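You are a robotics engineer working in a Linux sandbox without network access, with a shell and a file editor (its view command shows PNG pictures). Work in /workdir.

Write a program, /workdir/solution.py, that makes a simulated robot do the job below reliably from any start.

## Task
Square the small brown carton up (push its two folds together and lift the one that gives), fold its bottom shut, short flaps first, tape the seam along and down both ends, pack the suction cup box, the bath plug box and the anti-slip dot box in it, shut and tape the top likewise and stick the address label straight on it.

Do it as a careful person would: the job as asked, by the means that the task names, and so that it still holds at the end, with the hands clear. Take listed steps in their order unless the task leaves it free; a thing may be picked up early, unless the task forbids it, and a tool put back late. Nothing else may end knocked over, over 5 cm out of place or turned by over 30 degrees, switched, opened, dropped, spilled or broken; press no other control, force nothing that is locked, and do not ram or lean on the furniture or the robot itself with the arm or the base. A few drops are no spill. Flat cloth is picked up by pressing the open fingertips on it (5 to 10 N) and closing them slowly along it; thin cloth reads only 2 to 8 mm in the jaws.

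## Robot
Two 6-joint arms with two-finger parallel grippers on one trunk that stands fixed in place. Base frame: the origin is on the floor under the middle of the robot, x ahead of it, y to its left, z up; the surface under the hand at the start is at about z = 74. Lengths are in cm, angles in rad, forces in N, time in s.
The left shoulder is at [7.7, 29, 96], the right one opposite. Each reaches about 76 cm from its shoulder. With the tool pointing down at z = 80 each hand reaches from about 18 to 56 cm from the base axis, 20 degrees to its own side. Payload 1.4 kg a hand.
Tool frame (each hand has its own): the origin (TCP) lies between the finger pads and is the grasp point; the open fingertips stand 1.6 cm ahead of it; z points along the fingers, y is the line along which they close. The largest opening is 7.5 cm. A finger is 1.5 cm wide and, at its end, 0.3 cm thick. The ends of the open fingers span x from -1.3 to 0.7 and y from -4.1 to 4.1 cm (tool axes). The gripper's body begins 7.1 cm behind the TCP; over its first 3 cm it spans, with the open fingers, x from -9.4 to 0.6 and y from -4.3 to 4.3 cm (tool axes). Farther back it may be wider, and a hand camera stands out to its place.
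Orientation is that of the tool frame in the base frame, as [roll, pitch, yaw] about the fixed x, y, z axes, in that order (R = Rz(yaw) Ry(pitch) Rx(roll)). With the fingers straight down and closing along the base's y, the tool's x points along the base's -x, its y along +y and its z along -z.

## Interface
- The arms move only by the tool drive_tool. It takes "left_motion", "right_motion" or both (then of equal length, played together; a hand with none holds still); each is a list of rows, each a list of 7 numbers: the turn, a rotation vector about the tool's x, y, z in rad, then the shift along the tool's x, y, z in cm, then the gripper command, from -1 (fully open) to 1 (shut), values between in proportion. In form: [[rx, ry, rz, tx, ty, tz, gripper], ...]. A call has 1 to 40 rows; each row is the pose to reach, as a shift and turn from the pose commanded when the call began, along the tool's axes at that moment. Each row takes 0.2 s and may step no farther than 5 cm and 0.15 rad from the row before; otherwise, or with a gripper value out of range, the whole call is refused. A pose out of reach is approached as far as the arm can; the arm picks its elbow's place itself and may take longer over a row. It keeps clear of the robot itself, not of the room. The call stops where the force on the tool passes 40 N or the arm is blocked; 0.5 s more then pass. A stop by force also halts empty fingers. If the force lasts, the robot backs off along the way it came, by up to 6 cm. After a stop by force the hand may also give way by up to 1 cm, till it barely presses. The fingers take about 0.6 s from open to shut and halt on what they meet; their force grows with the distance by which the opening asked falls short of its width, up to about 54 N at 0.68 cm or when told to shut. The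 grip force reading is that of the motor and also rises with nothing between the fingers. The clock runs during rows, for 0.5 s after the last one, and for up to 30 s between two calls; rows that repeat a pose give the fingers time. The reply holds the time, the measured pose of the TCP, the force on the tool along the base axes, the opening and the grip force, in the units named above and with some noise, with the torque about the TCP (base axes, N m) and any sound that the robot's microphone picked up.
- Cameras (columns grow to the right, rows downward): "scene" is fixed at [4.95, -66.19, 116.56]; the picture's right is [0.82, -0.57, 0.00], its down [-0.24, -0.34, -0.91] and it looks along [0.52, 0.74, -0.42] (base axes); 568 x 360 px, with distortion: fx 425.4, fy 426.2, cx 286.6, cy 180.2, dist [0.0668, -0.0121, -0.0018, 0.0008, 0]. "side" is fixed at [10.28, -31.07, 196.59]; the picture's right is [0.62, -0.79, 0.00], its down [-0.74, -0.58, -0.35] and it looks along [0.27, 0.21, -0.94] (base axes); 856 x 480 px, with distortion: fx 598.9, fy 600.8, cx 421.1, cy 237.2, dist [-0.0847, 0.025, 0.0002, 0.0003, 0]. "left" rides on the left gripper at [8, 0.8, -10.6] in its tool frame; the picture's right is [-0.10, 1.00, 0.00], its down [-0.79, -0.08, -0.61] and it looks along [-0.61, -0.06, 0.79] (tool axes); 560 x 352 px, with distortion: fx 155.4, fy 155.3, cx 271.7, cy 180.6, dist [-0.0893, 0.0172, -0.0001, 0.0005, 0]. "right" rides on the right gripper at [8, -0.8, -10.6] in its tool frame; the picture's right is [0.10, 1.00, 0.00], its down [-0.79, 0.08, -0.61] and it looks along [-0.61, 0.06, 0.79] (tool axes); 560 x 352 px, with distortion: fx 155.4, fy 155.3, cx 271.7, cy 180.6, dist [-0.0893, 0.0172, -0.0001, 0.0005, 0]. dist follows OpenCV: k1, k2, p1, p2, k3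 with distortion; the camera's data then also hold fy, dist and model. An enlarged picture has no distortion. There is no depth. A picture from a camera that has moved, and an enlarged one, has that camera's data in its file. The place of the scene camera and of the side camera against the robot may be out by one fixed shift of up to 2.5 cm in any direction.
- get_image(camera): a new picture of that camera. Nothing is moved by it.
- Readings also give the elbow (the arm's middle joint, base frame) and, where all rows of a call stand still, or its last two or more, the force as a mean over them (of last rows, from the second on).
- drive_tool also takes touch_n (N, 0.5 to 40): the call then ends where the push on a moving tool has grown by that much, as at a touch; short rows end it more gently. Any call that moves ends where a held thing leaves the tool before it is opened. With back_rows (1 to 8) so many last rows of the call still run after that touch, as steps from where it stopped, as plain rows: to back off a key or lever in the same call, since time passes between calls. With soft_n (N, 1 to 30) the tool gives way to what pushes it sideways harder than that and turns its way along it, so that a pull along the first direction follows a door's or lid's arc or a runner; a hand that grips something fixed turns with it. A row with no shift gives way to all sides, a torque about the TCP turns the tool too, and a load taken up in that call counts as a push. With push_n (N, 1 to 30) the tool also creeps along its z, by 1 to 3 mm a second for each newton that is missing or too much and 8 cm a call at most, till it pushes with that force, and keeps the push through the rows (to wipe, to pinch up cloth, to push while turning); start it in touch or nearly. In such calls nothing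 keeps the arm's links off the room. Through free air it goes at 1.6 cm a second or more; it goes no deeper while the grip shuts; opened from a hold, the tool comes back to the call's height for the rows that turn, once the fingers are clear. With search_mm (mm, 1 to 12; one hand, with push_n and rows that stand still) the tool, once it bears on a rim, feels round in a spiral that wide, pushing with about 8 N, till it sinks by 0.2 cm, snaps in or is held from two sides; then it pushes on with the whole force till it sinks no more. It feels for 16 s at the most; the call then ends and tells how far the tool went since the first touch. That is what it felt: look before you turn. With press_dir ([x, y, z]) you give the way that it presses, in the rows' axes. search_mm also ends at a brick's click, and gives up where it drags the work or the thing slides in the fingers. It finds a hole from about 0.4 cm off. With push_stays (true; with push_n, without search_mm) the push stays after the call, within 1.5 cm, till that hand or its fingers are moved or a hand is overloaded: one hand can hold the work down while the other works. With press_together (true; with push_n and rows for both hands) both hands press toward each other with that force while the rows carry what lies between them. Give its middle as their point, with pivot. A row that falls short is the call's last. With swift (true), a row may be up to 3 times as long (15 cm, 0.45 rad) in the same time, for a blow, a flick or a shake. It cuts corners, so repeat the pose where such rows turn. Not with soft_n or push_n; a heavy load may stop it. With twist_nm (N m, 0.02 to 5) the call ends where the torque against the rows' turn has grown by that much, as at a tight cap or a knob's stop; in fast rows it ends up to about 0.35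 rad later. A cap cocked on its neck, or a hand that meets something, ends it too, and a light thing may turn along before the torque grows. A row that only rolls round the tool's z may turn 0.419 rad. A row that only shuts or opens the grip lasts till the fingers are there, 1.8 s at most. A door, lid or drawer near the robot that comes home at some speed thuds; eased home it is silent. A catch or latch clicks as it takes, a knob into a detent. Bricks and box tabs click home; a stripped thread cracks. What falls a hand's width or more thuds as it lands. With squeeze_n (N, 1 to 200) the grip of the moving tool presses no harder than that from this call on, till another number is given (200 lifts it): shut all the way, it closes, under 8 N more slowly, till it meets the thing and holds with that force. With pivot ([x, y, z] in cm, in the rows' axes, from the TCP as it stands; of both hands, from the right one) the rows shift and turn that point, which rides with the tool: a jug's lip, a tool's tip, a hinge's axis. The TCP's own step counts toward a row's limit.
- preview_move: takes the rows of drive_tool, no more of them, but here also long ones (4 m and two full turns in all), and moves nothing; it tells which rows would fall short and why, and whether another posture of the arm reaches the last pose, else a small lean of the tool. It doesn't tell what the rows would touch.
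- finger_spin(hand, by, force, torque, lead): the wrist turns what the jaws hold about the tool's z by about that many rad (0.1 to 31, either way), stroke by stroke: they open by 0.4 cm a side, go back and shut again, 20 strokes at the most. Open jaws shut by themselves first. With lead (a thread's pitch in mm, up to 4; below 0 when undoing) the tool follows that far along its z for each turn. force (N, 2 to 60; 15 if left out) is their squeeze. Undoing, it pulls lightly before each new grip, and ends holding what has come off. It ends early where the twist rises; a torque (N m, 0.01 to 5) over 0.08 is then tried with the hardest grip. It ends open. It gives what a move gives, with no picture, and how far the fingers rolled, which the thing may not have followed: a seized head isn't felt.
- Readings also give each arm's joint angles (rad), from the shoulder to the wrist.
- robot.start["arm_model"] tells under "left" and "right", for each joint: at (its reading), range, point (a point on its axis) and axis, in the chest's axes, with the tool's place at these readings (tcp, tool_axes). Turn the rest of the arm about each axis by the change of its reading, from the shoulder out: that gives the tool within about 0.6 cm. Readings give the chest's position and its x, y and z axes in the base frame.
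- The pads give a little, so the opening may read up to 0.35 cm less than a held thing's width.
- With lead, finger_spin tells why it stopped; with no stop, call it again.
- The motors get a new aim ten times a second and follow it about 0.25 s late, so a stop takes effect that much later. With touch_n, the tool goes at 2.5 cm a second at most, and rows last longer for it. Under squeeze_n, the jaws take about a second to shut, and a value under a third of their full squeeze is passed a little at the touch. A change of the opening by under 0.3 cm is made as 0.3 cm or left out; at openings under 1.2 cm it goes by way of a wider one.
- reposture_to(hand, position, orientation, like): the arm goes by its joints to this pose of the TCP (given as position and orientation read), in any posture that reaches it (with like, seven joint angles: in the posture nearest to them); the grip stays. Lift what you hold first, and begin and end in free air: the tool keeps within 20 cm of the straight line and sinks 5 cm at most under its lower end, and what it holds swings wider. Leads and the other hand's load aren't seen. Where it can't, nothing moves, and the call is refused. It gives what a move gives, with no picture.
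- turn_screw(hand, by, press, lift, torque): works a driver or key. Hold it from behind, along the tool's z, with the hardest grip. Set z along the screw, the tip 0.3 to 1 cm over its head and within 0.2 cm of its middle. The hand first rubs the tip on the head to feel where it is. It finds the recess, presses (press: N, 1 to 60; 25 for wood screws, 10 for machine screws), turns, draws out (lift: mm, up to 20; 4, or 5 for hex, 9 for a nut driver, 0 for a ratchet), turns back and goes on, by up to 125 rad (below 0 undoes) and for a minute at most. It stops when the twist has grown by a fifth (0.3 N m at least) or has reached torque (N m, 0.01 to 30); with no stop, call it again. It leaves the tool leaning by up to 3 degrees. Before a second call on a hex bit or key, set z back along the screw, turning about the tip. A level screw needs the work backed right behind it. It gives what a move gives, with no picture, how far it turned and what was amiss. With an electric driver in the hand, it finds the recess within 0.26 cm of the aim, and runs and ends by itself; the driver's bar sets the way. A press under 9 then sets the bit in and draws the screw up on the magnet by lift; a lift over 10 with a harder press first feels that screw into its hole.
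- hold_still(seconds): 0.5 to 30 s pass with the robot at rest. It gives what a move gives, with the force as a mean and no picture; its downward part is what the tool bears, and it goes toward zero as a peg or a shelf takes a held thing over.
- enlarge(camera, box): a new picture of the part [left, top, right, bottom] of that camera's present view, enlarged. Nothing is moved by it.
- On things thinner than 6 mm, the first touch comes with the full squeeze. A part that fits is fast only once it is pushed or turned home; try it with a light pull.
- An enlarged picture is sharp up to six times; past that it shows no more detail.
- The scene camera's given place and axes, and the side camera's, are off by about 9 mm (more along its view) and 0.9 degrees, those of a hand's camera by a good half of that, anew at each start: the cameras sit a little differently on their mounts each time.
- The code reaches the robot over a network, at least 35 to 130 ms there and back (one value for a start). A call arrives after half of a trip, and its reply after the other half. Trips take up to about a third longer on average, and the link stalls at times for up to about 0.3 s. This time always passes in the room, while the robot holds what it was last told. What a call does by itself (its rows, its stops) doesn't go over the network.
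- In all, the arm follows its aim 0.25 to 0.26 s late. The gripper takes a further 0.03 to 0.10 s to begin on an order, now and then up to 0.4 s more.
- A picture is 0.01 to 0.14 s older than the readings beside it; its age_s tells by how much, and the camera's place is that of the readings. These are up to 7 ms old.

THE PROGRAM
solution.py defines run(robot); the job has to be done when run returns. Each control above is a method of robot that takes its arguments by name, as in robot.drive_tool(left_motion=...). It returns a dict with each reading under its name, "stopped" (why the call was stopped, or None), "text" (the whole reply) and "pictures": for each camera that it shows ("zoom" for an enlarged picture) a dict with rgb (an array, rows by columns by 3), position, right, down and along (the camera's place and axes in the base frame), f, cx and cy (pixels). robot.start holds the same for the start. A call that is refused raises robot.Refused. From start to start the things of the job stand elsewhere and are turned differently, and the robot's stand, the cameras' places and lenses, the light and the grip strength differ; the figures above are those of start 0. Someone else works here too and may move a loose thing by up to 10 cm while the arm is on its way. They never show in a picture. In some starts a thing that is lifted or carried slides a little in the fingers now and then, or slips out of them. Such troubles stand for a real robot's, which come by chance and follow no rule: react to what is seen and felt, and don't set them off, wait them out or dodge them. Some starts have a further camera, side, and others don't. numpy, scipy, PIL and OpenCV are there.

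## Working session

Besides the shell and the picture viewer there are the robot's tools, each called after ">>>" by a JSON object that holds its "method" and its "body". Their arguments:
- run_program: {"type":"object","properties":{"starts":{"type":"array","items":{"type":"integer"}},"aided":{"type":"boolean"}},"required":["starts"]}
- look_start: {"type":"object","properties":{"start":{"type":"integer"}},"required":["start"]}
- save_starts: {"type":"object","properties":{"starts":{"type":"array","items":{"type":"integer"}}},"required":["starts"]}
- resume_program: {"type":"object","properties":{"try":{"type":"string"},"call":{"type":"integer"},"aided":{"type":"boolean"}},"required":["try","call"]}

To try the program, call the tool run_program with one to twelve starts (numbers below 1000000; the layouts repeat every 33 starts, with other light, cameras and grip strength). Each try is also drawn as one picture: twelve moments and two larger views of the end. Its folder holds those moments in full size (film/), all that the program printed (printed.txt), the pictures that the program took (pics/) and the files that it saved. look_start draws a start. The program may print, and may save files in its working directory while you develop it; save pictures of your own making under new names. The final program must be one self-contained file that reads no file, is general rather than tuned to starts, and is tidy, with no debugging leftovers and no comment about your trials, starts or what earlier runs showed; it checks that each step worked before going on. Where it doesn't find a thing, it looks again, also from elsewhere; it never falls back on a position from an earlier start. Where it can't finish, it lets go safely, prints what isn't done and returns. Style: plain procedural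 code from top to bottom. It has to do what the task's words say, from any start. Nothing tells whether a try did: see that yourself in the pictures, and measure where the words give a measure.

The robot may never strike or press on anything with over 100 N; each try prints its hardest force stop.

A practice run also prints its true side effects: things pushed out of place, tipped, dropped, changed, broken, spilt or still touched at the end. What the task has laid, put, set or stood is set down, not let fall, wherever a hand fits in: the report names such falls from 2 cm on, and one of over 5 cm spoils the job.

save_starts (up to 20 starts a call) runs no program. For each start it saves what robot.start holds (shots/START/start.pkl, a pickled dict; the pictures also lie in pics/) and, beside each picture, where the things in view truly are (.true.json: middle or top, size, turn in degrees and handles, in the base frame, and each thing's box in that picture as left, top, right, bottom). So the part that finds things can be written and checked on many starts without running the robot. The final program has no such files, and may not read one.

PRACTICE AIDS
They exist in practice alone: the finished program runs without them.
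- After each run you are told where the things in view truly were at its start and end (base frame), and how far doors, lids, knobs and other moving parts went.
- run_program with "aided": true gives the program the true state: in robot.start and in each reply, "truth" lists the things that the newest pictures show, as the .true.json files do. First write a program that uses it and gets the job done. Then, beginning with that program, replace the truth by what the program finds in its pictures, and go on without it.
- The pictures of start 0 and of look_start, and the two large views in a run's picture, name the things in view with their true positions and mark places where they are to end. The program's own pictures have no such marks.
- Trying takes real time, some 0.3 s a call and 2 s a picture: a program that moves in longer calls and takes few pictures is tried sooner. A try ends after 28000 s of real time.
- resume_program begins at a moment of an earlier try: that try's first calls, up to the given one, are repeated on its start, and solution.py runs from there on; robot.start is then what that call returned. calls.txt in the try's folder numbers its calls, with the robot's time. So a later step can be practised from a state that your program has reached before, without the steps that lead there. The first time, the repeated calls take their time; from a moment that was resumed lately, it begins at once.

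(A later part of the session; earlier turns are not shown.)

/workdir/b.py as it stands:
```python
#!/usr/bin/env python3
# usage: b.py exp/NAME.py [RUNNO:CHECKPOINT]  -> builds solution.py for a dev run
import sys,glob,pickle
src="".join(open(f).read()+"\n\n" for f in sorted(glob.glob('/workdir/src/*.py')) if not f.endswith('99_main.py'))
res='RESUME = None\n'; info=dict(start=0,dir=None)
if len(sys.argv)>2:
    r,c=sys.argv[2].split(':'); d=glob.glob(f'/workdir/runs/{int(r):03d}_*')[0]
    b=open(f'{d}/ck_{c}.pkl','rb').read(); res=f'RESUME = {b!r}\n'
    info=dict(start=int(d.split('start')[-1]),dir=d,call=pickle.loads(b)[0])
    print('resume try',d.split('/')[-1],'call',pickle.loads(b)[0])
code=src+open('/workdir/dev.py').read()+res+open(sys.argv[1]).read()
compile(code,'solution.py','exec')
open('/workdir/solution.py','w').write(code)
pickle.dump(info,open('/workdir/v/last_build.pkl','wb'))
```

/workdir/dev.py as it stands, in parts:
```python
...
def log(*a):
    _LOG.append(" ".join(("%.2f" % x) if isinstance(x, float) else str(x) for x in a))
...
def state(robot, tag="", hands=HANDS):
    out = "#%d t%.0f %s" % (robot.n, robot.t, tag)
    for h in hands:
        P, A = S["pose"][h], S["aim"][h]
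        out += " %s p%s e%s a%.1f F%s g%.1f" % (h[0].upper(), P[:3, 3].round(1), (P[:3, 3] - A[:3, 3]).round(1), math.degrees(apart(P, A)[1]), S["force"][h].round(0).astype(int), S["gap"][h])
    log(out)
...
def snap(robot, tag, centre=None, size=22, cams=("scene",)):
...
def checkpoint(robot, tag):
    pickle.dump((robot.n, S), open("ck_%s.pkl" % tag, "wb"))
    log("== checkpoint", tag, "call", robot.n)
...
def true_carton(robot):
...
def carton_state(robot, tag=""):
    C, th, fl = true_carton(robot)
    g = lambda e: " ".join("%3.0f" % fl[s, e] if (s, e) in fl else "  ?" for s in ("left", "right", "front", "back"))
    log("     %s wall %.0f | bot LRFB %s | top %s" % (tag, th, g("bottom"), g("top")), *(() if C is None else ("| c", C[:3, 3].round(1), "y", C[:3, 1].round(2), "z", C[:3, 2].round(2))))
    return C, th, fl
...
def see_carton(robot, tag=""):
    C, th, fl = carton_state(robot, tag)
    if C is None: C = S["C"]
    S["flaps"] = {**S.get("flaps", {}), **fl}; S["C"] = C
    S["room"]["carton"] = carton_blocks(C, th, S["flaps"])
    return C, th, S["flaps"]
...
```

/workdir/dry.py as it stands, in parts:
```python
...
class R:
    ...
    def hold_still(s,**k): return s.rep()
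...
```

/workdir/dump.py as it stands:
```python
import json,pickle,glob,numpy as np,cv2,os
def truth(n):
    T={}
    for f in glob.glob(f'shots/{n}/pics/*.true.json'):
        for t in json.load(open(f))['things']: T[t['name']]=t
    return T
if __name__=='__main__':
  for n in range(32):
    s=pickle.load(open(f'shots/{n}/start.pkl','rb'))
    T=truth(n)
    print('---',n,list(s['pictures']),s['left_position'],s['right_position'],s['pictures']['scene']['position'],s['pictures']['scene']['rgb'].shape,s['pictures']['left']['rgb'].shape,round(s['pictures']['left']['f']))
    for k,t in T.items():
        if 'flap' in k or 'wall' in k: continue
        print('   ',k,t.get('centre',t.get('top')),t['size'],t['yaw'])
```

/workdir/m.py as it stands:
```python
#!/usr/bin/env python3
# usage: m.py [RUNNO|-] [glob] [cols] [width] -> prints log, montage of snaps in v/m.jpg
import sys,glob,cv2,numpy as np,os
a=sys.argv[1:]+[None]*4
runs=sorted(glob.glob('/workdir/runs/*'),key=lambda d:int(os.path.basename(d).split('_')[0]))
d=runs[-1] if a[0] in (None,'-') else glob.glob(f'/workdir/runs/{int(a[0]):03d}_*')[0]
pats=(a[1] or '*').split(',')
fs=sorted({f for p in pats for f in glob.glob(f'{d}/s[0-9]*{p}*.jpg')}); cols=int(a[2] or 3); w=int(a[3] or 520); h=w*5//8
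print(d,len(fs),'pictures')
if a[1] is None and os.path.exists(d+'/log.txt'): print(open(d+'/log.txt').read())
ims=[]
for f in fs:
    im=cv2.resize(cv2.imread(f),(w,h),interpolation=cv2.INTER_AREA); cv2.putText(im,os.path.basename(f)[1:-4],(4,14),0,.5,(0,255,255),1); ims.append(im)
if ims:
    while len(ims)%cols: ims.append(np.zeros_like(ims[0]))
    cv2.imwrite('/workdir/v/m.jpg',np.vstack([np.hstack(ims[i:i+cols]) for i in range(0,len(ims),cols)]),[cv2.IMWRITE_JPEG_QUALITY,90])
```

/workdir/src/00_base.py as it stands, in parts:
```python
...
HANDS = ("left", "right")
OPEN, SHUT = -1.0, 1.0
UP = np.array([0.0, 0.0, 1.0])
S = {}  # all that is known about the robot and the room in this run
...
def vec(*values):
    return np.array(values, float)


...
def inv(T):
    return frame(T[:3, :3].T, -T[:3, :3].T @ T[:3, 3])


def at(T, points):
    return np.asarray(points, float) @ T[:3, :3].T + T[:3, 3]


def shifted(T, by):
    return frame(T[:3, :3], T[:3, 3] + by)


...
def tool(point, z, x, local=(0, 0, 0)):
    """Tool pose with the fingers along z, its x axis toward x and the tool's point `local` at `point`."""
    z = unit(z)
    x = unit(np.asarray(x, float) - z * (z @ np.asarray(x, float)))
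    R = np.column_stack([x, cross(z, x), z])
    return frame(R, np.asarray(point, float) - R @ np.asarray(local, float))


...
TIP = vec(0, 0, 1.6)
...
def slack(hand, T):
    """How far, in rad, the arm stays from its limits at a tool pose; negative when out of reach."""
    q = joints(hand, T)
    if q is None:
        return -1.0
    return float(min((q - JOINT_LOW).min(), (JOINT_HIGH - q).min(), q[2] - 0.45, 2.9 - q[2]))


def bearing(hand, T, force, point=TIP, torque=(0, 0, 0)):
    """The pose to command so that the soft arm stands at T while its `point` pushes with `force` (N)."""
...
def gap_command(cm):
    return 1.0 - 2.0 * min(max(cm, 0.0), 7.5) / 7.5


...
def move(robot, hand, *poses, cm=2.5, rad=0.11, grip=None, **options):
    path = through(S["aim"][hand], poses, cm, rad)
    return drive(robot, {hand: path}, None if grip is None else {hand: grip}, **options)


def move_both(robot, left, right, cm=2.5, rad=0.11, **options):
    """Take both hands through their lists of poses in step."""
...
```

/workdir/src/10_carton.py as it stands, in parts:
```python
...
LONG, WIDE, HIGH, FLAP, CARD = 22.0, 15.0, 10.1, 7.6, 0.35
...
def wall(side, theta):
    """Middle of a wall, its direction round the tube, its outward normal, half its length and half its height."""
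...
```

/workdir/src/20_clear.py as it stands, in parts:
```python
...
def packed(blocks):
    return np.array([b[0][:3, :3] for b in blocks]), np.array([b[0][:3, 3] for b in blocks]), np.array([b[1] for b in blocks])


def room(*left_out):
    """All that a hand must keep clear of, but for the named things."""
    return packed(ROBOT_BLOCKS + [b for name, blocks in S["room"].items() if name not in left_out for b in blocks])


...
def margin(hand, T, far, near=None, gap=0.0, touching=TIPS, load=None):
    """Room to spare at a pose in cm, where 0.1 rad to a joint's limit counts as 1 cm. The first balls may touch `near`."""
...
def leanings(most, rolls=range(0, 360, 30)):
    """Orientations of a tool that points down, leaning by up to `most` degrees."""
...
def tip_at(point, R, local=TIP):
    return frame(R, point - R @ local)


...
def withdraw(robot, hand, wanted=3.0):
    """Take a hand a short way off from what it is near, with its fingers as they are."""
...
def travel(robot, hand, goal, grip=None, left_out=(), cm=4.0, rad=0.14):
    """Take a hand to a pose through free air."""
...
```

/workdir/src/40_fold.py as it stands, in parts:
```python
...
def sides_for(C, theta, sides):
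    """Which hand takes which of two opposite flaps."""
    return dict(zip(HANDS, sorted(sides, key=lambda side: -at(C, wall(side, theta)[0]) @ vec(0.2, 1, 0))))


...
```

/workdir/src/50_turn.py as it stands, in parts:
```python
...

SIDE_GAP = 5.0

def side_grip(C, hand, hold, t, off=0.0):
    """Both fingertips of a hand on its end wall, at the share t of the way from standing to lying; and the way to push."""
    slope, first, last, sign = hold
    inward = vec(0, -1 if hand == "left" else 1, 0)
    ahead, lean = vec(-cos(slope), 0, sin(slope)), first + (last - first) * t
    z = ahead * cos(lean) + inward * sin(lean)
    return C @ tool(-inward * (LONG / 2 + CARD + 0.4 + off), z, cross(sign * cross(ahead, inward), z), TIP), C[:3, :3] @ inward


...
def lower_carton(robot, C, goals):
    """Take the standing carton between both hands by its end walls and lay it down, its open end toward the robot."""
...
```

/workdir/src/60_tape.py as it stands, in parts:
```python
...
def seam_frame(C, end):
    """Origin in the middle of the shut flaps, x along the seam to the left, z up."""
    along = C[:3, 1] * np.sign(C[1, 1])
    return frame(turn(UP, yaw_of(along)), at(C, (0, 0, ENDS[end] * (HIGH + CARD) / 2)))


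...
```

```bash
cd /workdir && ./m.py
```

```text
/workdir/runs/047_start0 5 pictures
      wall 88 | bot LRFB  91  93  90  90 | top  -0   ?  -1   2 | c [ 39.1 -15.8  86.6] y [-0.51  0.86  0.  ] z [-0.  0. -1.]
      {'name': 'blue tape gun', 'centre': [47.8, -43.2, 76.9], 'size': [30.7, 12.5, 5.8], 'yaw': 49.0, 'tilt': 0, 'foot_top_z': [74.0, 79.8], 'handles': [[42.9, -51.4, 76.9]]}
      wall 88 | bot LRFB  91   ?  90  90 | top  -0   0  -1   ? | c [ 39.1 -15.8  86.7] y [-0.51  0.86 -0.  ] z [-0. -0. -1.]
== checkpoint laid call 126
! lower 0.50 {'left': (30, 45, 60, -1), 'right': (15, 30, 30, 1)} [ 45. -10.  74.] 0
#129 t285 carry 0.00 L p[31.3 -5.5 87.4] e[-0.3  2.6 -1.3] a6.6 F[-3  7 -1] g5.0 R p[ 44.1 -27.2  86.6] e[ 1.2 -1.7 -0.7] a5.2 F[ 5 -7  1] g5.0
      wall 88 | bot LRFB  90  93  90  90 | top  -0   0  -1   ? | c [ 39.  -15.8  86.7] y [-0.53  0.85  0.01] z [-0.    0.01 -1.  ]
#131 t288 carry 0.30 L p[35.1 -2.7 90.9] e[-0.6  2.3 -3. ] a7.4 F[-3  4 -2] g5.0 R p[ 44.5 -25.8  91.4] e[ 1.8 -1.9 -0.2] a7.4 F[ 2 -5 -2] g5.0
      wall 88 | bot LRFB  90  93  90  90 | top  -0  -0   ?   1 | c [ 39.2 -14.6  86.6] y [-0.48  0.88  0.  ] z [-0.  0. -1.]
#133 t291 carry 0.60 L p[41.7  1.5 90.5] e[-0.5  2.1 -2. ] a6.7 F[-5  7 -1] g5.0 R p[ 45.  -23.4  91.2] e[ 1.4 -2.3 -0.8] a6.5 F[-1 -7 -1] g5.0
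      wall 88 | bot LRFB  90  93  90  90 | top  -0  -0   ?   1 | c [ 37.1 -12.   86.6] y [-0.22  0.98  0.  ] z [ 0.  0. -1.]
#135 t294 carry 1.00 L p[44.9  2.9 82.5] e[ 0.2  2.2 -1.1] a4.8 F[3 7 0] g5.0 R p[ 45.3 -22.6  82.9] e[ 0.1 -2.5 -1.1] a5.5 F[ 0 -8  1] g5.0
      wall 88 | bot LRFB  90  93  90  90 | top  -0  -0   ?   1 | c [ 37.4 -10.3  86.6] y [-0.05  1.    0.  ] z [-0.  0. -1.]
#137 t297 carry 1.00 L p[45.3  6.1 82.2] e[-0.1  0.  -0.1] a0.2 F[-3  0  0] g5.0 R p[ 45.4 -25.6  83.1] e[ 0.1 -0.   0.1] a0.4 F[-2  1  0] g5.0
      wall 88 | bot LRFB  90  93   ?  90 | top  -0  -0   ?   1 | c [ 37.3 -10.2  86.6] y [-0.06  1.   -0.  ] z [ 0. -0. -1.]
      wall 88 | bot LRFB  90  93   ?  90 | top  -0  -0   ?   1 | c [ 37.3 -10.2  86.6] y [-0.06  1.   -0.  ] z [ 0. -0. -1.]
== checkpoint lying call 140
real time 39 s, calls 140, sim 299 s
```

View /workdir/v/m.jpg

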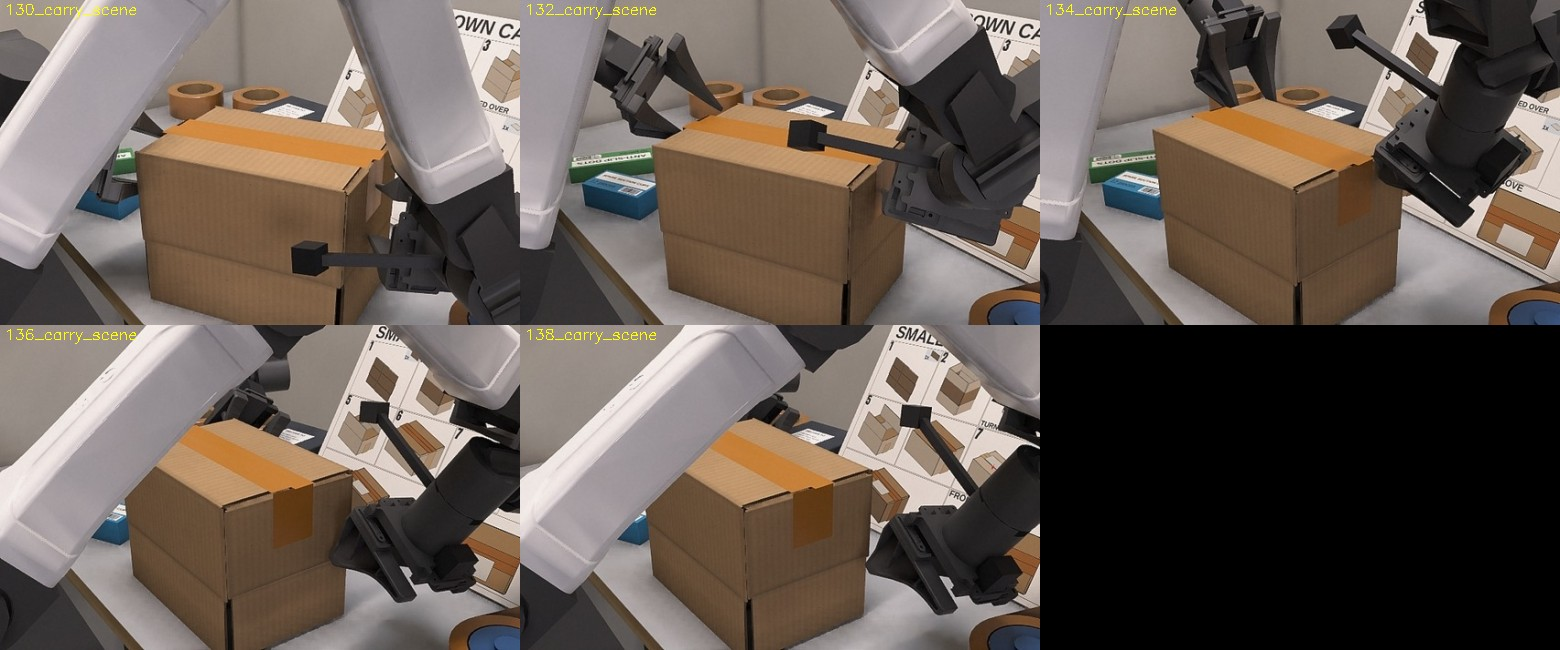

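```bash
cd /workdir && cat > exp/i2.py <<'E'
def experiment(robot):
    C, th, fl = see_carton(robot)
    S["dev_centre"] = vec(42, -10, 86)
    holds = {'left': (30, 45, 60, -1), 'right': (15, 30, 30, 1)}
    def carry(tag, B, off, force, **options):
        move_both(robot, *[[bearing(hand, T, way * force)] for hand in HANDS for T, way in [side_grip(B, hand, holds[hand], 0, off)]], **options)
        state(robot, tag); carton_state(robot)
        log("      tips", *[at(inv(true_carton(robot)[0]) @ S["pose"][h], TIP).round(2) for h in HANDS])
    for hand in HANDS:
        travel(robot, hand, side_grip(C, hand, holds[hand], 0, 3)[0], gap_command(SIDE_GAP))
    carry("near", C, 0, 0, cm=1)
    for f in (7, 12, 18):
        carry("f%d" % f, C, 0, f, cm=1)
        carry("lift", shifted(C, UP * 2), 0, f, cm=1)
        robot.hold_still(seconds=2); carton_state(robot)
        snap(robot, "lift", size=20)
        carry("down", C, 0, f, cm=1)
E
./b.py exp/i2.py 47:laid && ./dry.py
```

```text
resume try 047_start0 call 126
real time 1 s, calls 144, sim 19 s
```

>>> {"method": "resume_program", "body": {"try": "047_start0", "call": 126, "aided": true}}

```text
start 0: the program ran to its end; ended at 304 s after 18 calls; force stops 0; side effects: order carton right is still touched; order carton left is still touched; order carton back bottom is still touched; order carton right bottom is still touched; picture: runs/048_start0/film.png
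truly, at the start (base frame, cm): suction cup box middle [30.2, 14.2, 75.8], turned -61.0 degrees; small brown carton inside top [39.8, -7.0, 81.8], turned -87.0 degrees; bath plug box middle [47.3, 17.1, 75.5], turned 116.0 degrees; anti-slip dot box middle [32.8, 26.1, 75.3], turned 164.0 degrees; address label middle [60.8, 14.3, 81.5], turned -78.0 degrees; small brown carton left bottom flap middle [35.6, -3.7, 74.8], turned to 0.0 degrees (shut 90.0, open 0.0); small brown carton front bottom flap middle [35.4, -7.3, 74.2], turned to 0.0 degrees (shut 90.0, open 0.0); small brown carton back bottom flap middle [36.1, -22.2, 75.1], turned to 0.0 degrees (shut 90.0, open 0.0); small brown carton left wall middle [44.1, -3.3, 74.8], turned to 2.0 degrees (shut 90.0, open 0.0); small brown carton right bottom flap middle [36.6, -25.7, 74.4], turned to -0.0 degrees (shut 90.0, open 0.0); small brown carton back wall middle [44.9, -21.8, 75.1], turned to 178.0 degrees (shut 90.0, open 0.0); small brown carton right wall middle [45.1, -25.3, 74.4], turned to 2.0 degrees (shut 90.0, open 0.0); small brown carton left top flap middle [52.6, -2.9, 74.8], turned to 0.0 degrees (shut 90.0, open 0.0); small brown carton front top flap middle [53.1, -6.4, 74.2], turned to 0.0 degrees (shut 90.0, open 0.0); small brown carton back top flap middle [53.8, -21.4, 75.1], turned to 0.0 degrees (shut 90.0, open 0.0); label feeder middle [64.1, 15.0, 77.7], turned -78.0 degrees
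truly, at the end (base frame, cm): small brown carton middle [32.2, -20.6, 87.0], turned -55.0 degrees; suction cup box middle [30.2, 14.2, 75.8], turned -61.0 degrees; small brown carton inside top [38.5, -16.3, 91.5], turned -55.0 degrees; bath plug box middle [47.3, 17.1, 75.5], turned 116.0 degrees; anti-slip dot box middle [32.8, 26.1, 75.3], turned 164.0 degrees; address label middle [60.8, 14.3, 81.5], turned -78.0 degrees; small brown carton left wall middle [32.2, -7.3, 87.4], turned to 87.5 degrees (shut 90.0, open 0.0); small brown carton right wall middle [45.1, -25.6, 86.6], turned to 87.5 degrees (shut 90.0, open 0.0); small brown carton right bottom flap middle [43.1, -22.5, 91.2], turned to 92.8 degrees (shut 90.0, open 0.0); small brown carton left bottom flap middle [34.3, -10.7, 91.9], turned to 90.5 degrees (shut 90.0, open 0.0); small brown carton left top flap middle [32.0, -7.0, 79.0], turned to -0.0 degrees (shut 90.0, open 0.0); small brown carton right top flap middle [44.9, -25.3, 78.1], turned to 0.0 degrees (shut 90.0, open 0.0); small brown carton front bottom flap middle [35.4, -18.6, 92.1], turned to 90.3 degrees (shut 90.0, open 0.0); small brown carton back bottom flap middle [42.1, -14.6, 92.1], turned to 90.3 degrees (shut 90.0, open 0.0); small brown carton back wall middle [45.1, -12.3, 87.0], turned to 92.5 degrees (shut 90.0, open 0.0); small brown carton front top flap middle [32.0, -20.3, 78.2], turned to -0.1 degrees (shut 90.0, open 0.0)
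truly, parts that move: small brown carton left bottom flap turns from 90 (shut) to 0 (open) degrees: 0 at the start, 0 to 90.6 on the way, 90.5 at the end; small brown carton front bottom flap turns from 90 (shut) to 0 (open) degrees: 0 at the start, 0 to 90.3 on the way, 90.3 at the end; small brown carton back bottom flap turns from 90 (shut) to 0 (open) degrees: 0 at the start, 0 to 90.4 on the way, 90.3 at the end; small brown carton left wall turns from 90 (shut) to 0 (open) degrees: 2 at the start, 2 to 87.5 on the way, 87.5 at the end; small brown carton right bottom flap turns from 90 (shut) to 0 (open) degrees: -0 at the start, -0 to 92.8 on the way, 92.8 at the end; small brown carton back wall turns from 90 (shut) to 0 (open) degrees: 178 at the start, 92.5 to 178 on the way, 92.5 at the end; small brown carton right wall turns from 90 (shut) to 0 (open) degrees: 2 at the start, 2 to 87.5 on the way, 87.5 at the end; small brown carton left top flap turns from 90 (shut) to 0 (open) degrees: 0 at the start, 0 to 0 on the way, -0 at the end
```

```bash
cd /workdir && ./m.py | cut -c1-190
```

```text
/workdir/runs/048_start0 3 pictures
      wall 88 | bot LRFB  91   ?  90  90 | top  -0   0  -1   ? | c [ 39.1 -15.8  86.7] y [-0.51  0.86 -0.  ] z [-0. -0. -1.]
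#129 t284 near L p[31.6 -5.2 87.2] e[-0.   0.1 -0. ] a0.4 F[-1  3  0] g5.0 R p[ 44.2 -27.4  86.8] e[-0.1 -0.1 -0.2] a0.3 F[ 1 -2 -1] g5.0
      wall 88 | bot LRFB  91  93  90  90 | top  -0   0  -1   ? | c [ 39.1 -15.8  86.6] y [-0.51  0.86  0.  ] z [-0.  0. -1.]
      tips [-0.03 11.83  0.01] [  0.19 -11.77   0.18]
#130 t285 f7 L p[31.4 -5.5 87.2] e[-0.3  2.6 -1.5] a7.1 F[-4  7 -1] g5.0 R p[ 44.1 -27.2  86.7] e[ 1.2 -1.7 -0.6] a5.2 F[ 4 -7  0] g5.0
      wall 88 | bot LRFB  91  93  90  90 | top  -0   0  -1   ? | c [ 39.  -15.9  86.7] y [-0.52  0.85  0.01] z [-0.    0.01 -1.  ]
      tips [ 0.1  11.63  0.19] [  0.21 -11.57   0.31]
#131 t286 lift L p[31.4 -5.6 89.1] e[-0.2  2.4 -1.5] a6.6 F[-3  5 -2] g5.0 R p[ 44.3 -27.2  89.1] e[ 1.4 -1.6 -0.2] a5.6 F[ 1 -4  0] g5.0
      wall 88 | bot LRFB  90  93  90  90 | top  -0   0  -1   ? | c [ 38.9 -16.   86.7] y [-0.53  0.85  0.01] z [-0.    0.01 -1.  ]
      tips [-0.11 11.67 -1.75] [  0.03 -11.55  -2.06]
      wall 88 | bot LRFB  90  93  90  90 | top  -0   0  -1   ? | c [ 38.9 -16.   86.7] y [-0.53  0.85  0.01] z [-0.01  0.01 -1.  ]
#134 t290 down L p[31.4 -5.5 87.2] e[-0.3  2.6 -1.5] a6.6 F[-3  5  1] g5.0 R p[ 44.4 -27.1  88.7] e[ 1.5 -1.6  1.4] a7.1 F[ 3 -5  6] g5.0
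      wall 88 | bot LRFB  90  93  90  90 | top  -0   0  -1   ? | c [ 38.8 -16.   86.7] y [-0.54  0.84  0.01] z [-0.    0.01 -1.  ]
      tips [-0.3  11.68  0.17] [ -0.11 -11.56  -1.73]
#135 t292 f12 L p[31.4 -5.7 87.3] e[-0.2  4.3 -2.7] a11.7 F[-7 10 -1] g5.0 R p[ 44.3 -27.   88.6] e[ 2.5 -2.6  1.1] a10.5 F[  7 -10   5] g5.0
      wall 88 | bot LRFB  90  93  90  90 | top  -0   0  -1   ? | c [ 38.8 -16.   86.7] y [-0.54  0.84  0.01] z [-0.01  0.01 -1.  ]
      tips [-0.18 11.57  0.1 ] [ -0.09 -11.37  -1.71]
#136 t293 lift L p[31.4 -5.8 89.2] e[-0.1  4.1 -2.7] a11.5 F[-5  8 -2] g5.0 R p[ 44.4 -27.   89.1] e[ 2.4 -2.6 -0.5] a10.4 F[ 6 -8 -1] g5.0
      wall 88 | bot LRFB  90  93  90  90 | top  -0   0  -1   ? | c [ 38.7 -16.2  87. ] y [-0.55  0.83  0.03] z [-0.02  0.03 -1.  ]
      tips [-0.52 11.58 -1.21] [ -0.11 -11.28  -2.09]
      wall 88 | bot LRFB  90  93  90  90 | top  -0   0  -1   ? | c [ 38.7 -16.2  87. ] y [-0.56  0.83  0.03] z [-0.02  0.03 -1.  ]
#139 t297 down L p[31.4 -5.9 87.4] e[-0.1  4.1 -2.6] a11.6 F[-6  9  1] g5.0 R p[ 44.6 -27.   88.8] e[ 2.8 -2.7  1.2] a11.8 F[  8 -10   5] g5.0
      wall 88 | bot LRFB  90  93  90  90 | top  -0   0  -0   ? | c [ 38.7 -16.4  87. ] y [-0.57  0.82  0.03] z [-0.02  0.03 -1.  ]
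      tips [-0.94 11.54  0.47] [ -0.22 -11.3   -1.88]
#140 t298 f18 L p[31.3 -6.  87.4] e[ 0.1  6.2 -4.3] a17.6 F[-10  16  -1] g5.0 R p[ 44.4 -26.8  88.6] e[ 3.8 -3.8  0.7] a15.8 F[  9 -11   7] g5.0
      wall 88 | bot LRFB  90  93  90  90 | top  -0   0  -0   ? | c [ 38.7 -16.4  87. ] y [-0.57  0.82  0.03] z [-0.02  0.03 -1.  ]
      tips [-0.75 11.48  0.48] [ -0.17 -10.97  -1.69]
#141 t300 lift L p[31.3 -6.1 89.4] e[ 0.1  5.9 -4.2] a16.6 F[-9 14 -1] g5.0 R p[ 44.6 -26.8  89. ] e[ 3.8 -3.8 -1. ] a15.8 F[  9 -11  -1] g5.0
      wall 88 | bot LRFB  90  93  90  90 | top  -0   0  -0   ? | c [ 38.6 -16.5  87.1] y [-0.58  0.82  0.04] z [-0.02  0.03 -1.  ]
      tips [-0.82 11.51 -1.26] [ -0.25 -11.09  -2.02]
      wall 88 | bot LRFB  90  93  90  90 | top  -0   0  -0   ? | c [ 38.6 -16.5  87.1] y [-0.58  0.82  0.04] z [-0.02  0.03 -1.  ]
#144 t304 down L p[31.3 -6.  87.5] e[ 0.1  6.3 -4.2] a17.7 F[-10  14   2] g5.0 R p[ 44.4 -26.8  88.6] e[ 3.8 -3.8  0.7] a15.7 F[ 11 -12   8] g5.1
      wall 88 | bot LRFB  90  93  90  90 | top  -0   0  -0   ? | c [ 38.6 -16.4  87. ] y [-0.58  0.82  0.04] z [-0.02  0.03 -1.  ]
      tips [-0.9  11.49  0.49] [ -0.11 -11.    -1.68]
real time 32 s, calls 144, sim 304 s
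```

```bash
cd /workdir && python3 - <<'E'
s=open('src/50_turn.py').read()
s=s.replace("SIDE_GAP = 5.0","SIDE_GAP, SIDE_SPOT = 2.0, vec(4.7, 0, 1.2)  # the fingertips bear on bare card beside the tape")
s=s.replace("C @ tool(-inward * (LONG / 2 + CARD + 0.4 + off)","C @ tool(SIDE_SPOT - inward * (LONG / 2 + CARD + 0.4 + off)")
open('src/50_turn.py','w').write(s)
E
cat > exp/i1.py <<'E'
def experiment(robot):
    C, th, fl = see_carton(robot)
    S["dev_centre"] = vec(42, -10, 86)
    lower_carton(robot, C, [(vec(x, y, 74), yaw, -abs(yaw - 10) / 50) for x in (45,) for y in (-5, -10) for yaw in (0, 15)])
    C, th, fl = see_carton(robot)
    for h in HANDS: withdraw(robot, h)
    checkpoint(robot, "lying")
E
./b.py exp/i1.py 47:laid && ./dry.py; grep '!' /tmp/dry/log.txt
```

```text
resume try 047_start0 call 126
Traceback (most recent call last):
  File "solution.py", line 1253, in run
    experiment(robot)
    ~~~~~~~~~~^^^^^^^
  File "solution.py", line 1351, in experiment
    for h in HANDS: withdraw(robot, h)
                    ~~~~~~~~^^^^^^^^^^
  File "solution.py", line 508, in withdraw
    raise Failed("the %s hand finds no way out" % hand)
Failed: the right hand finds no way out

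real time 2 s, calls 139, sim 20 s

! lower -1.84 {'left': (30, 45, 60, -1), 'right': (15, 30, 30, 1)} [45. -5. 74.] 0
```

>>> {"method": "resume_program", "body": {"try": "047_start0", "call": 126, "aided": true}}

```text
start 0: the program ran to its end; ended at 300 s after 14 calls; force stops 0; side effects: none; picture: runs/049_start0/film.png
truly, at the start (base frame, cm): suction cup box middle [30.2, 14.2, 75.8], turned -61.0 degrees; small brown carton inside top [39.8, -7.0, 81.8], turned -87.0 degrees; bath plug box middle [47.3, 17.1, 75.5], turned 116.0 degrees; anti-slip dot box middle [32.8, 26.1, 75.3], turned 164.0 degrees; address label middle [60.8, 14.3, 81.5], turned -78.0 degrees; small brown carton left bottom flap middle [35.6, -3.7, 74.8], turned to 0.0 degrees (shut 90.0, open 0.0); small brown carton front bottom flap middle [35.4, -7.3, 74.2], turned to 0.0 degrees (shut 90.0, open 0.0); small brown carton back bottom flap middle [36.1, -22.2, 75.1], turned to 0.0 degrees (shut 90.0, open 0.0); small brown carton left wall middle [44.1, -3.3, 74.8], turned to 2.0 degrees (shut 90.0, open 0.0); small brown carton right bottom flap middle [36.6, -25.7, 74.4], turned to -0.0 degrees (shut 90.0, open 0.0); small brown carton back wall middle [44.9, -21.8, 75.1], turned to 178.0 degrees (shut 90.0, open 0.0); small brown carton right wall middle [45.1, -25.3, 74.4], turned to 2.0 degrees (shut 90.0, open 0.0); small brown carton left top flap middle [52.6, -2.9, 74.8], turned to 0.0 degrees (shut 90.0, open 0.0); small brown carton front top flap middle [53.1, -6.4, 74.2], turned to 0.0 degrees (shut 90.0, open 0.0); small brown carton back top flap middle [53.8, -21.4, 75.1], turned to 0.0 degrees (shut 90.0, open 0.0); label feeder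 middle [64.1, 15.0, 77.7], turned -78.0 degrees
truly, at the end (base frame, cm): small brown carton middle [31.3, -13.8, 86.6], turned -74.0 degrees; suction cup box middle [30.2, 14.2, 75.8], turned -61.0 degrees; small brown carton inside top [38.6, -11.6, 91.1], turned -74.0 degrees; bath plug box middle [47.3, 17.1, 75.5], turned 116.0 degrees; anti-slip dot box middle [32.8, 26.1, 75.3], turned 164.0 degrees; address label middle [60.8, 14.3, 81.5], turned -78.0 degrees; small brown carton right bottom flap middle [40.9, -18.9, 91.2], turned to 92.4 degrees (shut 90.0, open 0.0); small brown carton back bottom flap middle [42.5, -11.1, 91.7], turned to 90.3 degrees (shut 90.0, open 0.0); small brown carton right wall middle [41.9, -22.6, 86.6], turned to 87.5 degrees (shut 90.0, open 0.0); small brown carton back wall middle [46.2, -10.0, 86.6], turned to 92.5 degrees (shut 90.0, open 0.0); small brown carton front bottom flap middle [34.9, -12.7, 91.7], turned to 90.3 degrees (shut 90.0, open 0.0); small brown carton left wall middle [35.6, -1.2, 86.6], turned to 87.5 degrees (shut 90.0, open 0.0); small brown carton left top flap middle [35.6, -1.2, 78.2], turned to -0.0 degrees (shut 90.0, open 0.0); small brown carton left bottom flap middle [36.5, -4.9, 91.3], turned to 90.4 degrees (shut 90.0, open 0.0); small brown carton right top flap middle [41.8, -22.6, 78.2], turned to -0.0 degrees (shut 90.0, open 0.0); label feeder middle [64.1, 15.0, 77.7], turned -78.0 degrees
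truly, parts that move: small brown carton left bottom flap turns from 90 (shut) to 0 (open) degrees: 0 at the start, 0 to 90.6 on the way, 90.4 at the end; small brown carton front bottom flap turns from 90 (shut) to 0 (open) degrees: 0 at the start, 0 to 90.3 on the way, 90.3 at the end; small brown carton back bottom flap turns from 90 (shut) to 0 (open) degrees: 0 at the start, 0 to 90.4 on the way, 90.3 at the end; small brown carton left wall turns from 90 (shut) to 0 (open) degrees: 2 at the start, 2 to 87.5 on the way, 87.5 at the end; small brown carton right bottom flap turns from 90 (shut) to 0 (open) degrees: -0 at the start, -0 to 92.8 on the way, 92.4 at the end; small brown carton back wall turns from 90 (shut) to 0 (open) degrees: 178 at the start, 92.5 to 178 on the way, 92.5 at the end; small brown carton right wall turns from 90 (shut) to 0 (open) degrees: 2 at the start, 2 to 87.5 on the way, 87.5 at the end; small brown carton left top flap turns from 90 (shut) to 0 (open) degrees: 0 at the start, 0 to 0 on the way, -0 at the end
```

```bash
cd /workdir && ./m.py | cut -c1-190
```

```text
/workdir/runs/049_start0 5 pictures
      wall 88 | bot LRFB  91   ?  90  90 | top  -0   0  -1   ? | c [ 39.1 -15.8  86.7] y [-0.51  0.86 -0.  ] z [-0. -0. -1.]
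! lower -1.84 {'left': (30, 45, 60, -1), 'right': (15, 30, 30, 1)} [45. -5. 74.] 0
#129 t285 carry 0.00 L p[27.4 -7.8 86.2] e[-0.2  2.5 -1.1] a6.7 F[-4  6  0] g2.0 R p[ 40.  -29.6  85.5] e[ 0.9 -1.4 -0.3] a4.1 F[ 4 -7 -1] g2.0
      wall 88 | bot LRFB  91  93  90  90 | top  -0   0  -1   ? | c [ 38.9 -16.   86.7] y [-0.54  0.84  0.  ] z [-0.  0. -1.]
#131 t288 carry 0.30 L p[30.9 -2.2 91.2] e[-0.2  2.7 -2.9] a8.3 F[-2  2  0] g2.0 R p[ 39.5 -25.8  91.3] e[ 1.3 -1.7 -0.7] a6.1 F[ 2 -5  0] g2.0
      wall 88 | bot LRFB  90  93  90  90 | top  -0   0  -1   ? | c [ 38.4 -12.9  86.6] y [-0.41  0.91  0.  ] z [-0. -0. -1.]
#133 t291 carry 0.60 L p[38.6  3.5 95.3] e[-0.1 -0.  -0.1] a0.3 F[-4  1  0] g2.0 R p[ 39.9 -17.6  95.1] e[ 0.1 -0.  -0. ] a0.2 F[-1  0 -1] g2.0
      wall 88 | bot LRFB  90  93  90  90 | top  -0  -0  -0   ? | c [ 37.1 -11.   86.6] y [-0.32  0.95 -0.  ] z [-0. -0. -1.]
#135 t295 carry 1.00 L p[43.7  5.7 88.2] e[-0.1 -0.   0. ] a0.5 F[-4 -2  1] g2.0 R p[ 45.5 -14.4  93.1] e[1.6 0.7 4.3] a8.4 F[ 1 -5 13] g2.0
      wall 88 | bot LRFB  90  93  90  90 | top  -0  -0  -0   ? | c [ 39.4 -10.2  87.2] y [-0.32  0.95  0.  ] z [-0.1  -0.03 -0.99]
#137 t297 carry 1.00 L p[44.2 11.1 87.2] e[ 0.  -0.   0.1] a0.1 F[-3 -1  0] g2.0 R p[ 44.7 -17.7  93.5] e[0.6 2.8 5.8] a12.2 F[ 0  2 14] g1.9
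      wall 88 | bot LRFB  90  93  90  90 | top  -0  -0   1   ? | c [ 38.7 -12.3  87.9] y [-0.32  0.94  0.13] z [-0.04  0.12 -0.99]
      wall 88 | bot LRFB  90  93  90  90 | top  -0  -0   1   ? | c [ 38.7 -12.3  87.9] y [-0.32  0.94  0.13] z [-0.04  0.12 -0.99]
== checkpoint lying call 140
real time 22 s, calls 140, sim 300 s
```

View /workdir/v/m.jpg

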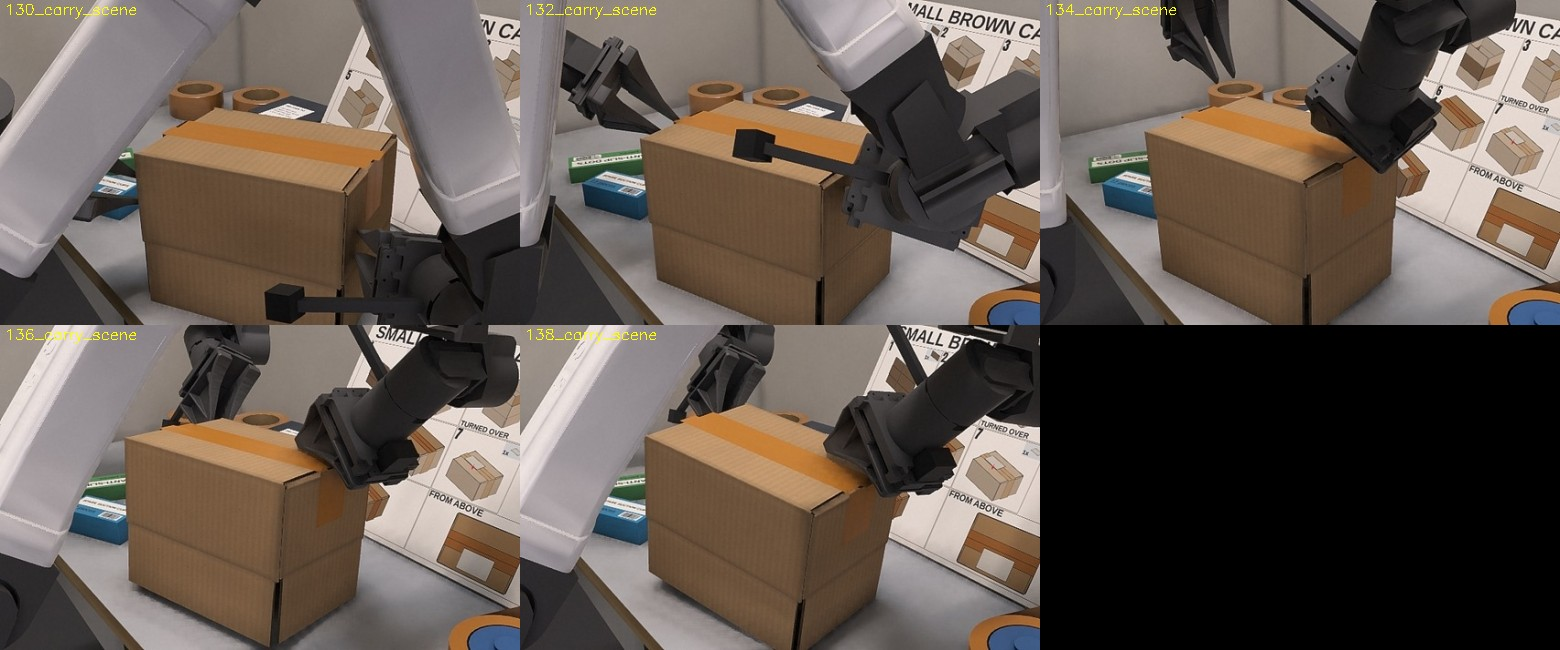

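```bash
cd /workdir && cat > exp/i3.py <<'E'
def experiment(robot):
    C, th, fl = see_carton(robot)
    S["dev_centre"] = vec(42, -10, 86)
    B = seam_frame(C, "bottom")
    def drag(tag, z, x, gap, f=8):
        C, th, fl = see_carton(robot); B = seam_frame(C, "bottom")
        P = lambda along, h: B @ tool((along, 4.8, h), z, x, TIP)
        if slack("right", P(0, 0)) < 0: log("! skip", tag); return
        travel(robot, "right", P(0, 4), gap_command(gap))
        move(robot, "right", P(0, 0), bearing("right", P(0, 0), -UP * f), cm=1)
        for a in (2, 4, 0):
            move(robot, "right", bearing("right", P(a, 0), -UP * f + B[:3, 0] * np.sign(a - 1) * 3), cm=0.7)
            log(tag, "tip", at(inv(B) @ S["pose"]["right"], TIP).round(2), "F", (B[:3, :3].T @ S["force"]["right"]).round(1), "box", at(inv(B), true_carton(robot)[0][:3, 3]).round(2))
        move(robot, "right", P(0, 4))
    drag("straight", -UP, (0, 1, 0), 0)
    drag("open", -UP, (0, 1, 0), 4)
    drag("lean-x", (0, -.64, -.77), (0, 1, 0), 2)
    drag("lean-y", (.5, 0, -.87), (0, 1, 0), 0)
    C, th, fl = see_carton(robot)
    holds = {'left': (30, 45, 60, -1), 'right': (15, 30, 30, 1)}
    SIDE_SPOT[:] = (0, 0, 2.7)
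    def carry(tag, B, off, force, **options):
        move_both(robot, *[[bearing(hand, T, way * force)] for hand in HANDS for T, way in [side_grip(B, hand, holds[hand], 0, off)]], **options)
        log(tag, "F", S["force"]["left"].round(0), S["force"]["right"].round(0), "tips", *[at(inv(true_carton(robot)[0]) @ S["pose"][h], TIP).round(2) for h in HANDS], "box", true_carton(robot)[0][:3, 3], true_carton(robot)[0][:3, 2])
    for hand in HANDS:
        travel(robot, hand, side_grip(C, hand, holds[hand], 0, 3)[0], SHUT)
    carry("near", C, 0, 0, cm=1)
    for f in (12, 18):
        carry("f%d" % f, C, 0, f, cm=1)
        carry("lift", shifted(C, UP * 1.7), 0, f, cm=0.5)
        snap(robot, "lift", size=20)
        carry("down", C, 0, f, cm=1)
E
./b.py exp/i3.py 47:laid && ./dry.py
```

```text
resume try 047_start0 call 126
drive 19 right slack 0.02 row 7 [ 0.16  0.45  1.38  1.5   0.52 -0.41] [ 35.27 -18.79  97.56]
drive 24 right slack 0.02 row 2 [ 0.16  0.42  1.38  1.5   0.52 -0.4 ] [ 35.1  -18.52  98.29]
drive 26 right slack 0.05 row 0 [ 0.12  0.38  1.31  1.48  0.52 -0.35] [ 37.39 -19.42 100.64]
real time 1 s, calls 161, sim 62 s
```

>>> {"method": "resume_program", "body": {"try": "047_start0", "call": 126, "aided": true}}

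```text
start 0: the program ran to its end; ended at 339 s after 35 calls; force stops 0; side effects: order carton right is still touched; order carton left is still touched; picture: runs/050_start0/film.png
truly, at the start (base frame, cm): suction cup box middle [30.2, 14.2, 75.8], turned -61.0 degrees; small brown carton inside top [39.8, -7.0, 81.8], turned -87.0 degrees; bath plug box middle [47.3, 17.1, 75.5], turned 116.0 degrees; anti-slip dot box middle [32.8, 26.1, 75.3], turned 164.0 degrees; address label middle [60.8, 14.3, 81.5], turned -78.0 degrees; small brown carton left bottom flap middle [35.6, -3.7, 74.8], turned to 0.0 degrees (shut 90.0, open 0.0); small brown carton front bottom flap middle [35.4, -7.3, 74.2], turned to 0.0 degrees (shut 90.0, open 0.0); small brown carton back bottom flap middle [36.1, -22.2, 75.1], turned to 0.0 degrees (shut 90.0, open 0.0); small brown carton left wall middle [44.1, -3.3, 74.8], turned to 2.0 degrees (shut 90.0, open 0.0); small brown carton right bottom flap middle [36.6, -25.7, 74.4], turned to -0.0 degrees (shut 90.0, open 0.0); small brown carton back wall middle [44.9, -21.8, 75.1], turned to 178.0 degrees (shut 90.0, open 0.0); small brown carton right wall middle [45.1, -25.3, 74.4], turned to 2.0 degrees (shut 90.0, open 0.0); small brown carton left top flap middle [52.6, -2.9, 74.8], turned to 0.0 degrees (shut 90.0, open 0.0); small brown carton front top flap middle [53.1, -6.4, 74.2], turned to 0.0 degrees (shut 90.0, open 0.0); small brown carton back top flap middle [53.8, -21.4, 75.1], turned to 0.0 degrees (shut 90.0, open 0.0); label feeder middle [64.1, 15.0, 77.7], turned -78.0 degrees
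truly, at the end (base frame, cm): small brown carton middle [34.4, -20.1, 86.6], turned -55.0 degrees; suction cup box middle [30.2, 14.2, 75.8], turned -61.0 degrees; small brown carton inside top [40.7, -15.6, 91.1], turned -55.0 degrees; bath plug box middle [47.3, 17.1, 75.5], turned 116.0 degrees; anti-slip dot box middle [32.8, 26.1, 75.3], turned 164.0 degrees; address label middle [60.8, 14.3, 81.5], turned -78.0 degrees; small brown carton left wall middle [34.4, -6.8, 86.6], turned to 87.5 degrees (shut 90.0, open 0.0); small brown carton right wall middle [47.4, -25.0, 86.6], turned to 87.5 degrees (shut 90.0, open 0.0); small brown carton left top flap middle [34.4, -6.8, 78.2], turned to -0.0 degrees (shut 90.0, open 0.0); small brown carton right top flap middle [47.3, -25.0, 78.2], turned to 0.0 degrees (shut 90.0, open 0.0); small brown carton right bottom flap middle [45.3, -21.8, 91.1], turned to 92.6 degrees (shut 90.0, open 0.0); small brown carton left bottom flap middle [36.5, -10.0, 91.3], turned to 90.3 degrees (shut 90.0, open 0.0); small brown carton front bottom flap middle [37.5, -17.9, 91.7], turned to 90.3 degrees (shut 90.0, open 0.0); small brown carton front top flap middle [34.5, -20.1, 77.8], turned to 0.5 degrees (shut 90.0, open 0.0); small brown carton back bottom flap middle [44.2, -13.9, 91.7], turned to 90.3 degrees (shut 90.0, open 0.0); blue tape gun middle [47.8, -43.2, 76.9], turned 49.0 degrees
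truly, parts that move: small brown carton left bottom flap turns from 90 (shut) to 0 (open) degrees: 0 at the start, 0 to 90.6 on the way, 90.3 at the end; small brown carton front bottom flap turns from 90 (shut) to 0 (open) degrees: 0 at the start, 0 to 90.3 on the way, 90.3 at the end; small brown carton back bottom flap turns from 90 (shut) to 0 (open) degrees: 0 at the start, 0 to 90.4 on the way, 90.3 at the end; small brown carton left wall turns from 90 (shut) to 0 (open) degrees: 2 at the start, 2 to 87.5 on the way, 87.5 at the end; small brown carton right bottom flap turns from 90 (shut) to 0 (open) degrees: -0 at the start, -0 to 92.8 on the way, 92.6 at the end; small brown carton back wall turns from 90 (shut) to 0 (open) degrees: 178 at the start, 92.5 to 178 on the way, 92.5 at the end; small brown carton right wall turns from 90 (shut) to 0 (open) degrees: 2 at the start, 2 to 87.5 on the way, 87.5 at the end; small brown carton left top flap turns from 90 (shut) to 0 (open) degrees: 0 at the start, 0 to 0 on the way, -0 at the end
```

```bash
cd /workdir && ./m.py | cut -c1-190 | grep -v wall
```

```text
/workdir/runs/050_start0 2 pictures
straight tip [ 2.22  5.02 -0.29] F [-4.2 -1.1  9.1] box [ 1.89  0.11 -5.23]
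straight tip [ 4.04  4.99 -0.26] F [-2.7 -1.9  6.8] box [ 3.68  0.08 -5.23]
straight tip [-0.28  4.81 -0.36] F [3.1 1.7 5.8] box [-0.12 -0.14 -5.23]
open tip [ 2.3   5.   -0.28] F [-4.3 -3.4  7.2] box [ 1.84  0.08 -5.23]
open tip [ 4.32  4.98 -0.25] F [-3.4 -1.7  7.6] box [ 3.86  0.02 -5.22]
open tip [-0.18  4.8  -0.33] F [3.5 0.4 4.9] box [-0.11 -0.17 -5.22]
lean-x tip [2.14 4.83 0.06] F [-3.  -0.4  7.7] box [ 1.84 -0.33 -5.23]
lean-x tip [4.07 4.66 0.09] F [-3.8  0.7  8.2] box [ 3.79 -0.5  -5.23]
lean-x tip [-0.59  4.44  0.04] F [2.  0.1 7.3] box [-0.43 -0.74 -5.23]
lean-y tip [ 2.14  4.95 -0.23] F [-4.5 -2.   7.5] box [ 1.95  0.26 -5.23]
lean-y tip [ 4.21  5.14 -0.23] F [-4.1  1.   7.7] box [ 3.97  0.45 -5.23]
lean-y tip [-0.39  5.   -0.36] F [2.8 1.9 5.8] box [-0.13  0.2  -5.23]
near F [-2.  4. -0.] [ 2. -3. -1.] tips [ 0.01 11.94  2.76] [  1.21 -11.72   2.85] box [ 40.6  -16.14  86.65] [-0. -0. -1.]
f12 F [-7. 10. -1.] [  7. -11.   0.] tips [ 0.77 11.6   2.75] [  1.79 -11.3    3.07] box [ 40.85 -15.85  86.65] [-0. -0. -1.]
lift F [-6. 10. -1.] [ 6. -9. -0.] tips [ 0.83 11.63  1.51] [  1.76 -11.32   1.31] box [ 40.81 -15.79  86.64] [-0. -0. -1.]
down F [-7. 10.  0.] [ 6. -9.  2.] tips [ 0.87 11.64  2.82] [  1.65 -11.33   2.89] box [ 40.88 -15.9   86.65] [ 0.  0. -1.]
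f18 F [-9. 16. -1.] [  9. -14.   0.] tips [ 1.01 11.6   2.83] [  1.69 -10.97   3.  ] box [ 40.88 -15.91  86.65] [ 0.  0. -1.]
lift F [-10.  15.  -2.] [ 10. -13.  -1.] tips [ 0.99 11.59  1.66] [  1.76 -11.14   1.36] box [ 40.81 -15.75  86.64] [-0. -0. -1.]
down F [-10.  16.   2.] [  8. -13.   2.] tips [ 0.96 11.6   2.98] [  1.58 -11.02   2.91] box [ 40.87 -15.9   86.65] [-0. -0. -1.]
real time 63 s, calls 161, sim 339 s
```

```bash
cd /workdir && cat > exp/i4.py <<'E'
def experiment(robot):
    C, th, fl = see_carton(robot)
    S["dev_centre"] = vec(42, -10, 86)
    who = sides_for(C, th, ("front", "back"))
    def pose(hand, B, R, off):
        m, along, n, _, _ = wall(who[hand], th)
        return B @ tip_at(m + n * (0.5 + off) + vec(0, 0, 1.5), R), -B[:3, :3] @ n
    Rs = {}
    for hand in HANDS:
        n = wall(who[hand], th)[2]
        opts = [(min(min(margin(hand, pose(hand, shifted(C, UP * h), C[:3, :3].T @ R, off)[0], room("carton"), packed(S["room"]["carton"]), 0.0) for off, h in ((3, 0), (0, 0))), 1.0) - (C[:3, :3] @ n) @ R[:, 2], i) for i, R in enumerate(leanings(60))]
        log("!", hand, max(opts)); Rs[hand] = C[:3, :3].T @ leanings(60)[max(opts)[1]]
    def carry(tag, B, off, force, **options):
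        move_both(robot, *[[bearing(hand, T, way * force)] for hand in HANDS for T, way in [pose(hand, B, Rs[hand], off)]], **options)
        log(tag, "F", S["force"]["left"].round(0), S["force"]["right"].round(0), "tips", *[at(inv(true_carton(robot)[0]) @ S["pose"][h], TIP).round(2) for h in HANDS], "box", true_carton(robot)[0][:3, 3], true_carton(robot)[0][:3, 2])
    for hand in HANDS:
        travel(robot, hand, pose(hand, C, Rs[hand], 3)[0], SHUT)
    carry("near", C, 0, 0, cm=1)
    for f in (6, 12):
        carry("f%d" % f, C, 0, f, cm=1)
        carry("lift", shifted(C, UP * 2.5), 0, f, cm=0.5)
        snap(robot, "lift", size=20)
        carry("down", C, 0, f, cm=1)
E
./b.py exp/i4.py 47:laid && ./dry.py
```

```text
resume try 047_start0 call 126
! left (np.float64(1.4410818272168577), 524)
! right (np.float64(1.7552168487188422), 580)
real time 1 s, calls 137, sim 22 s
```

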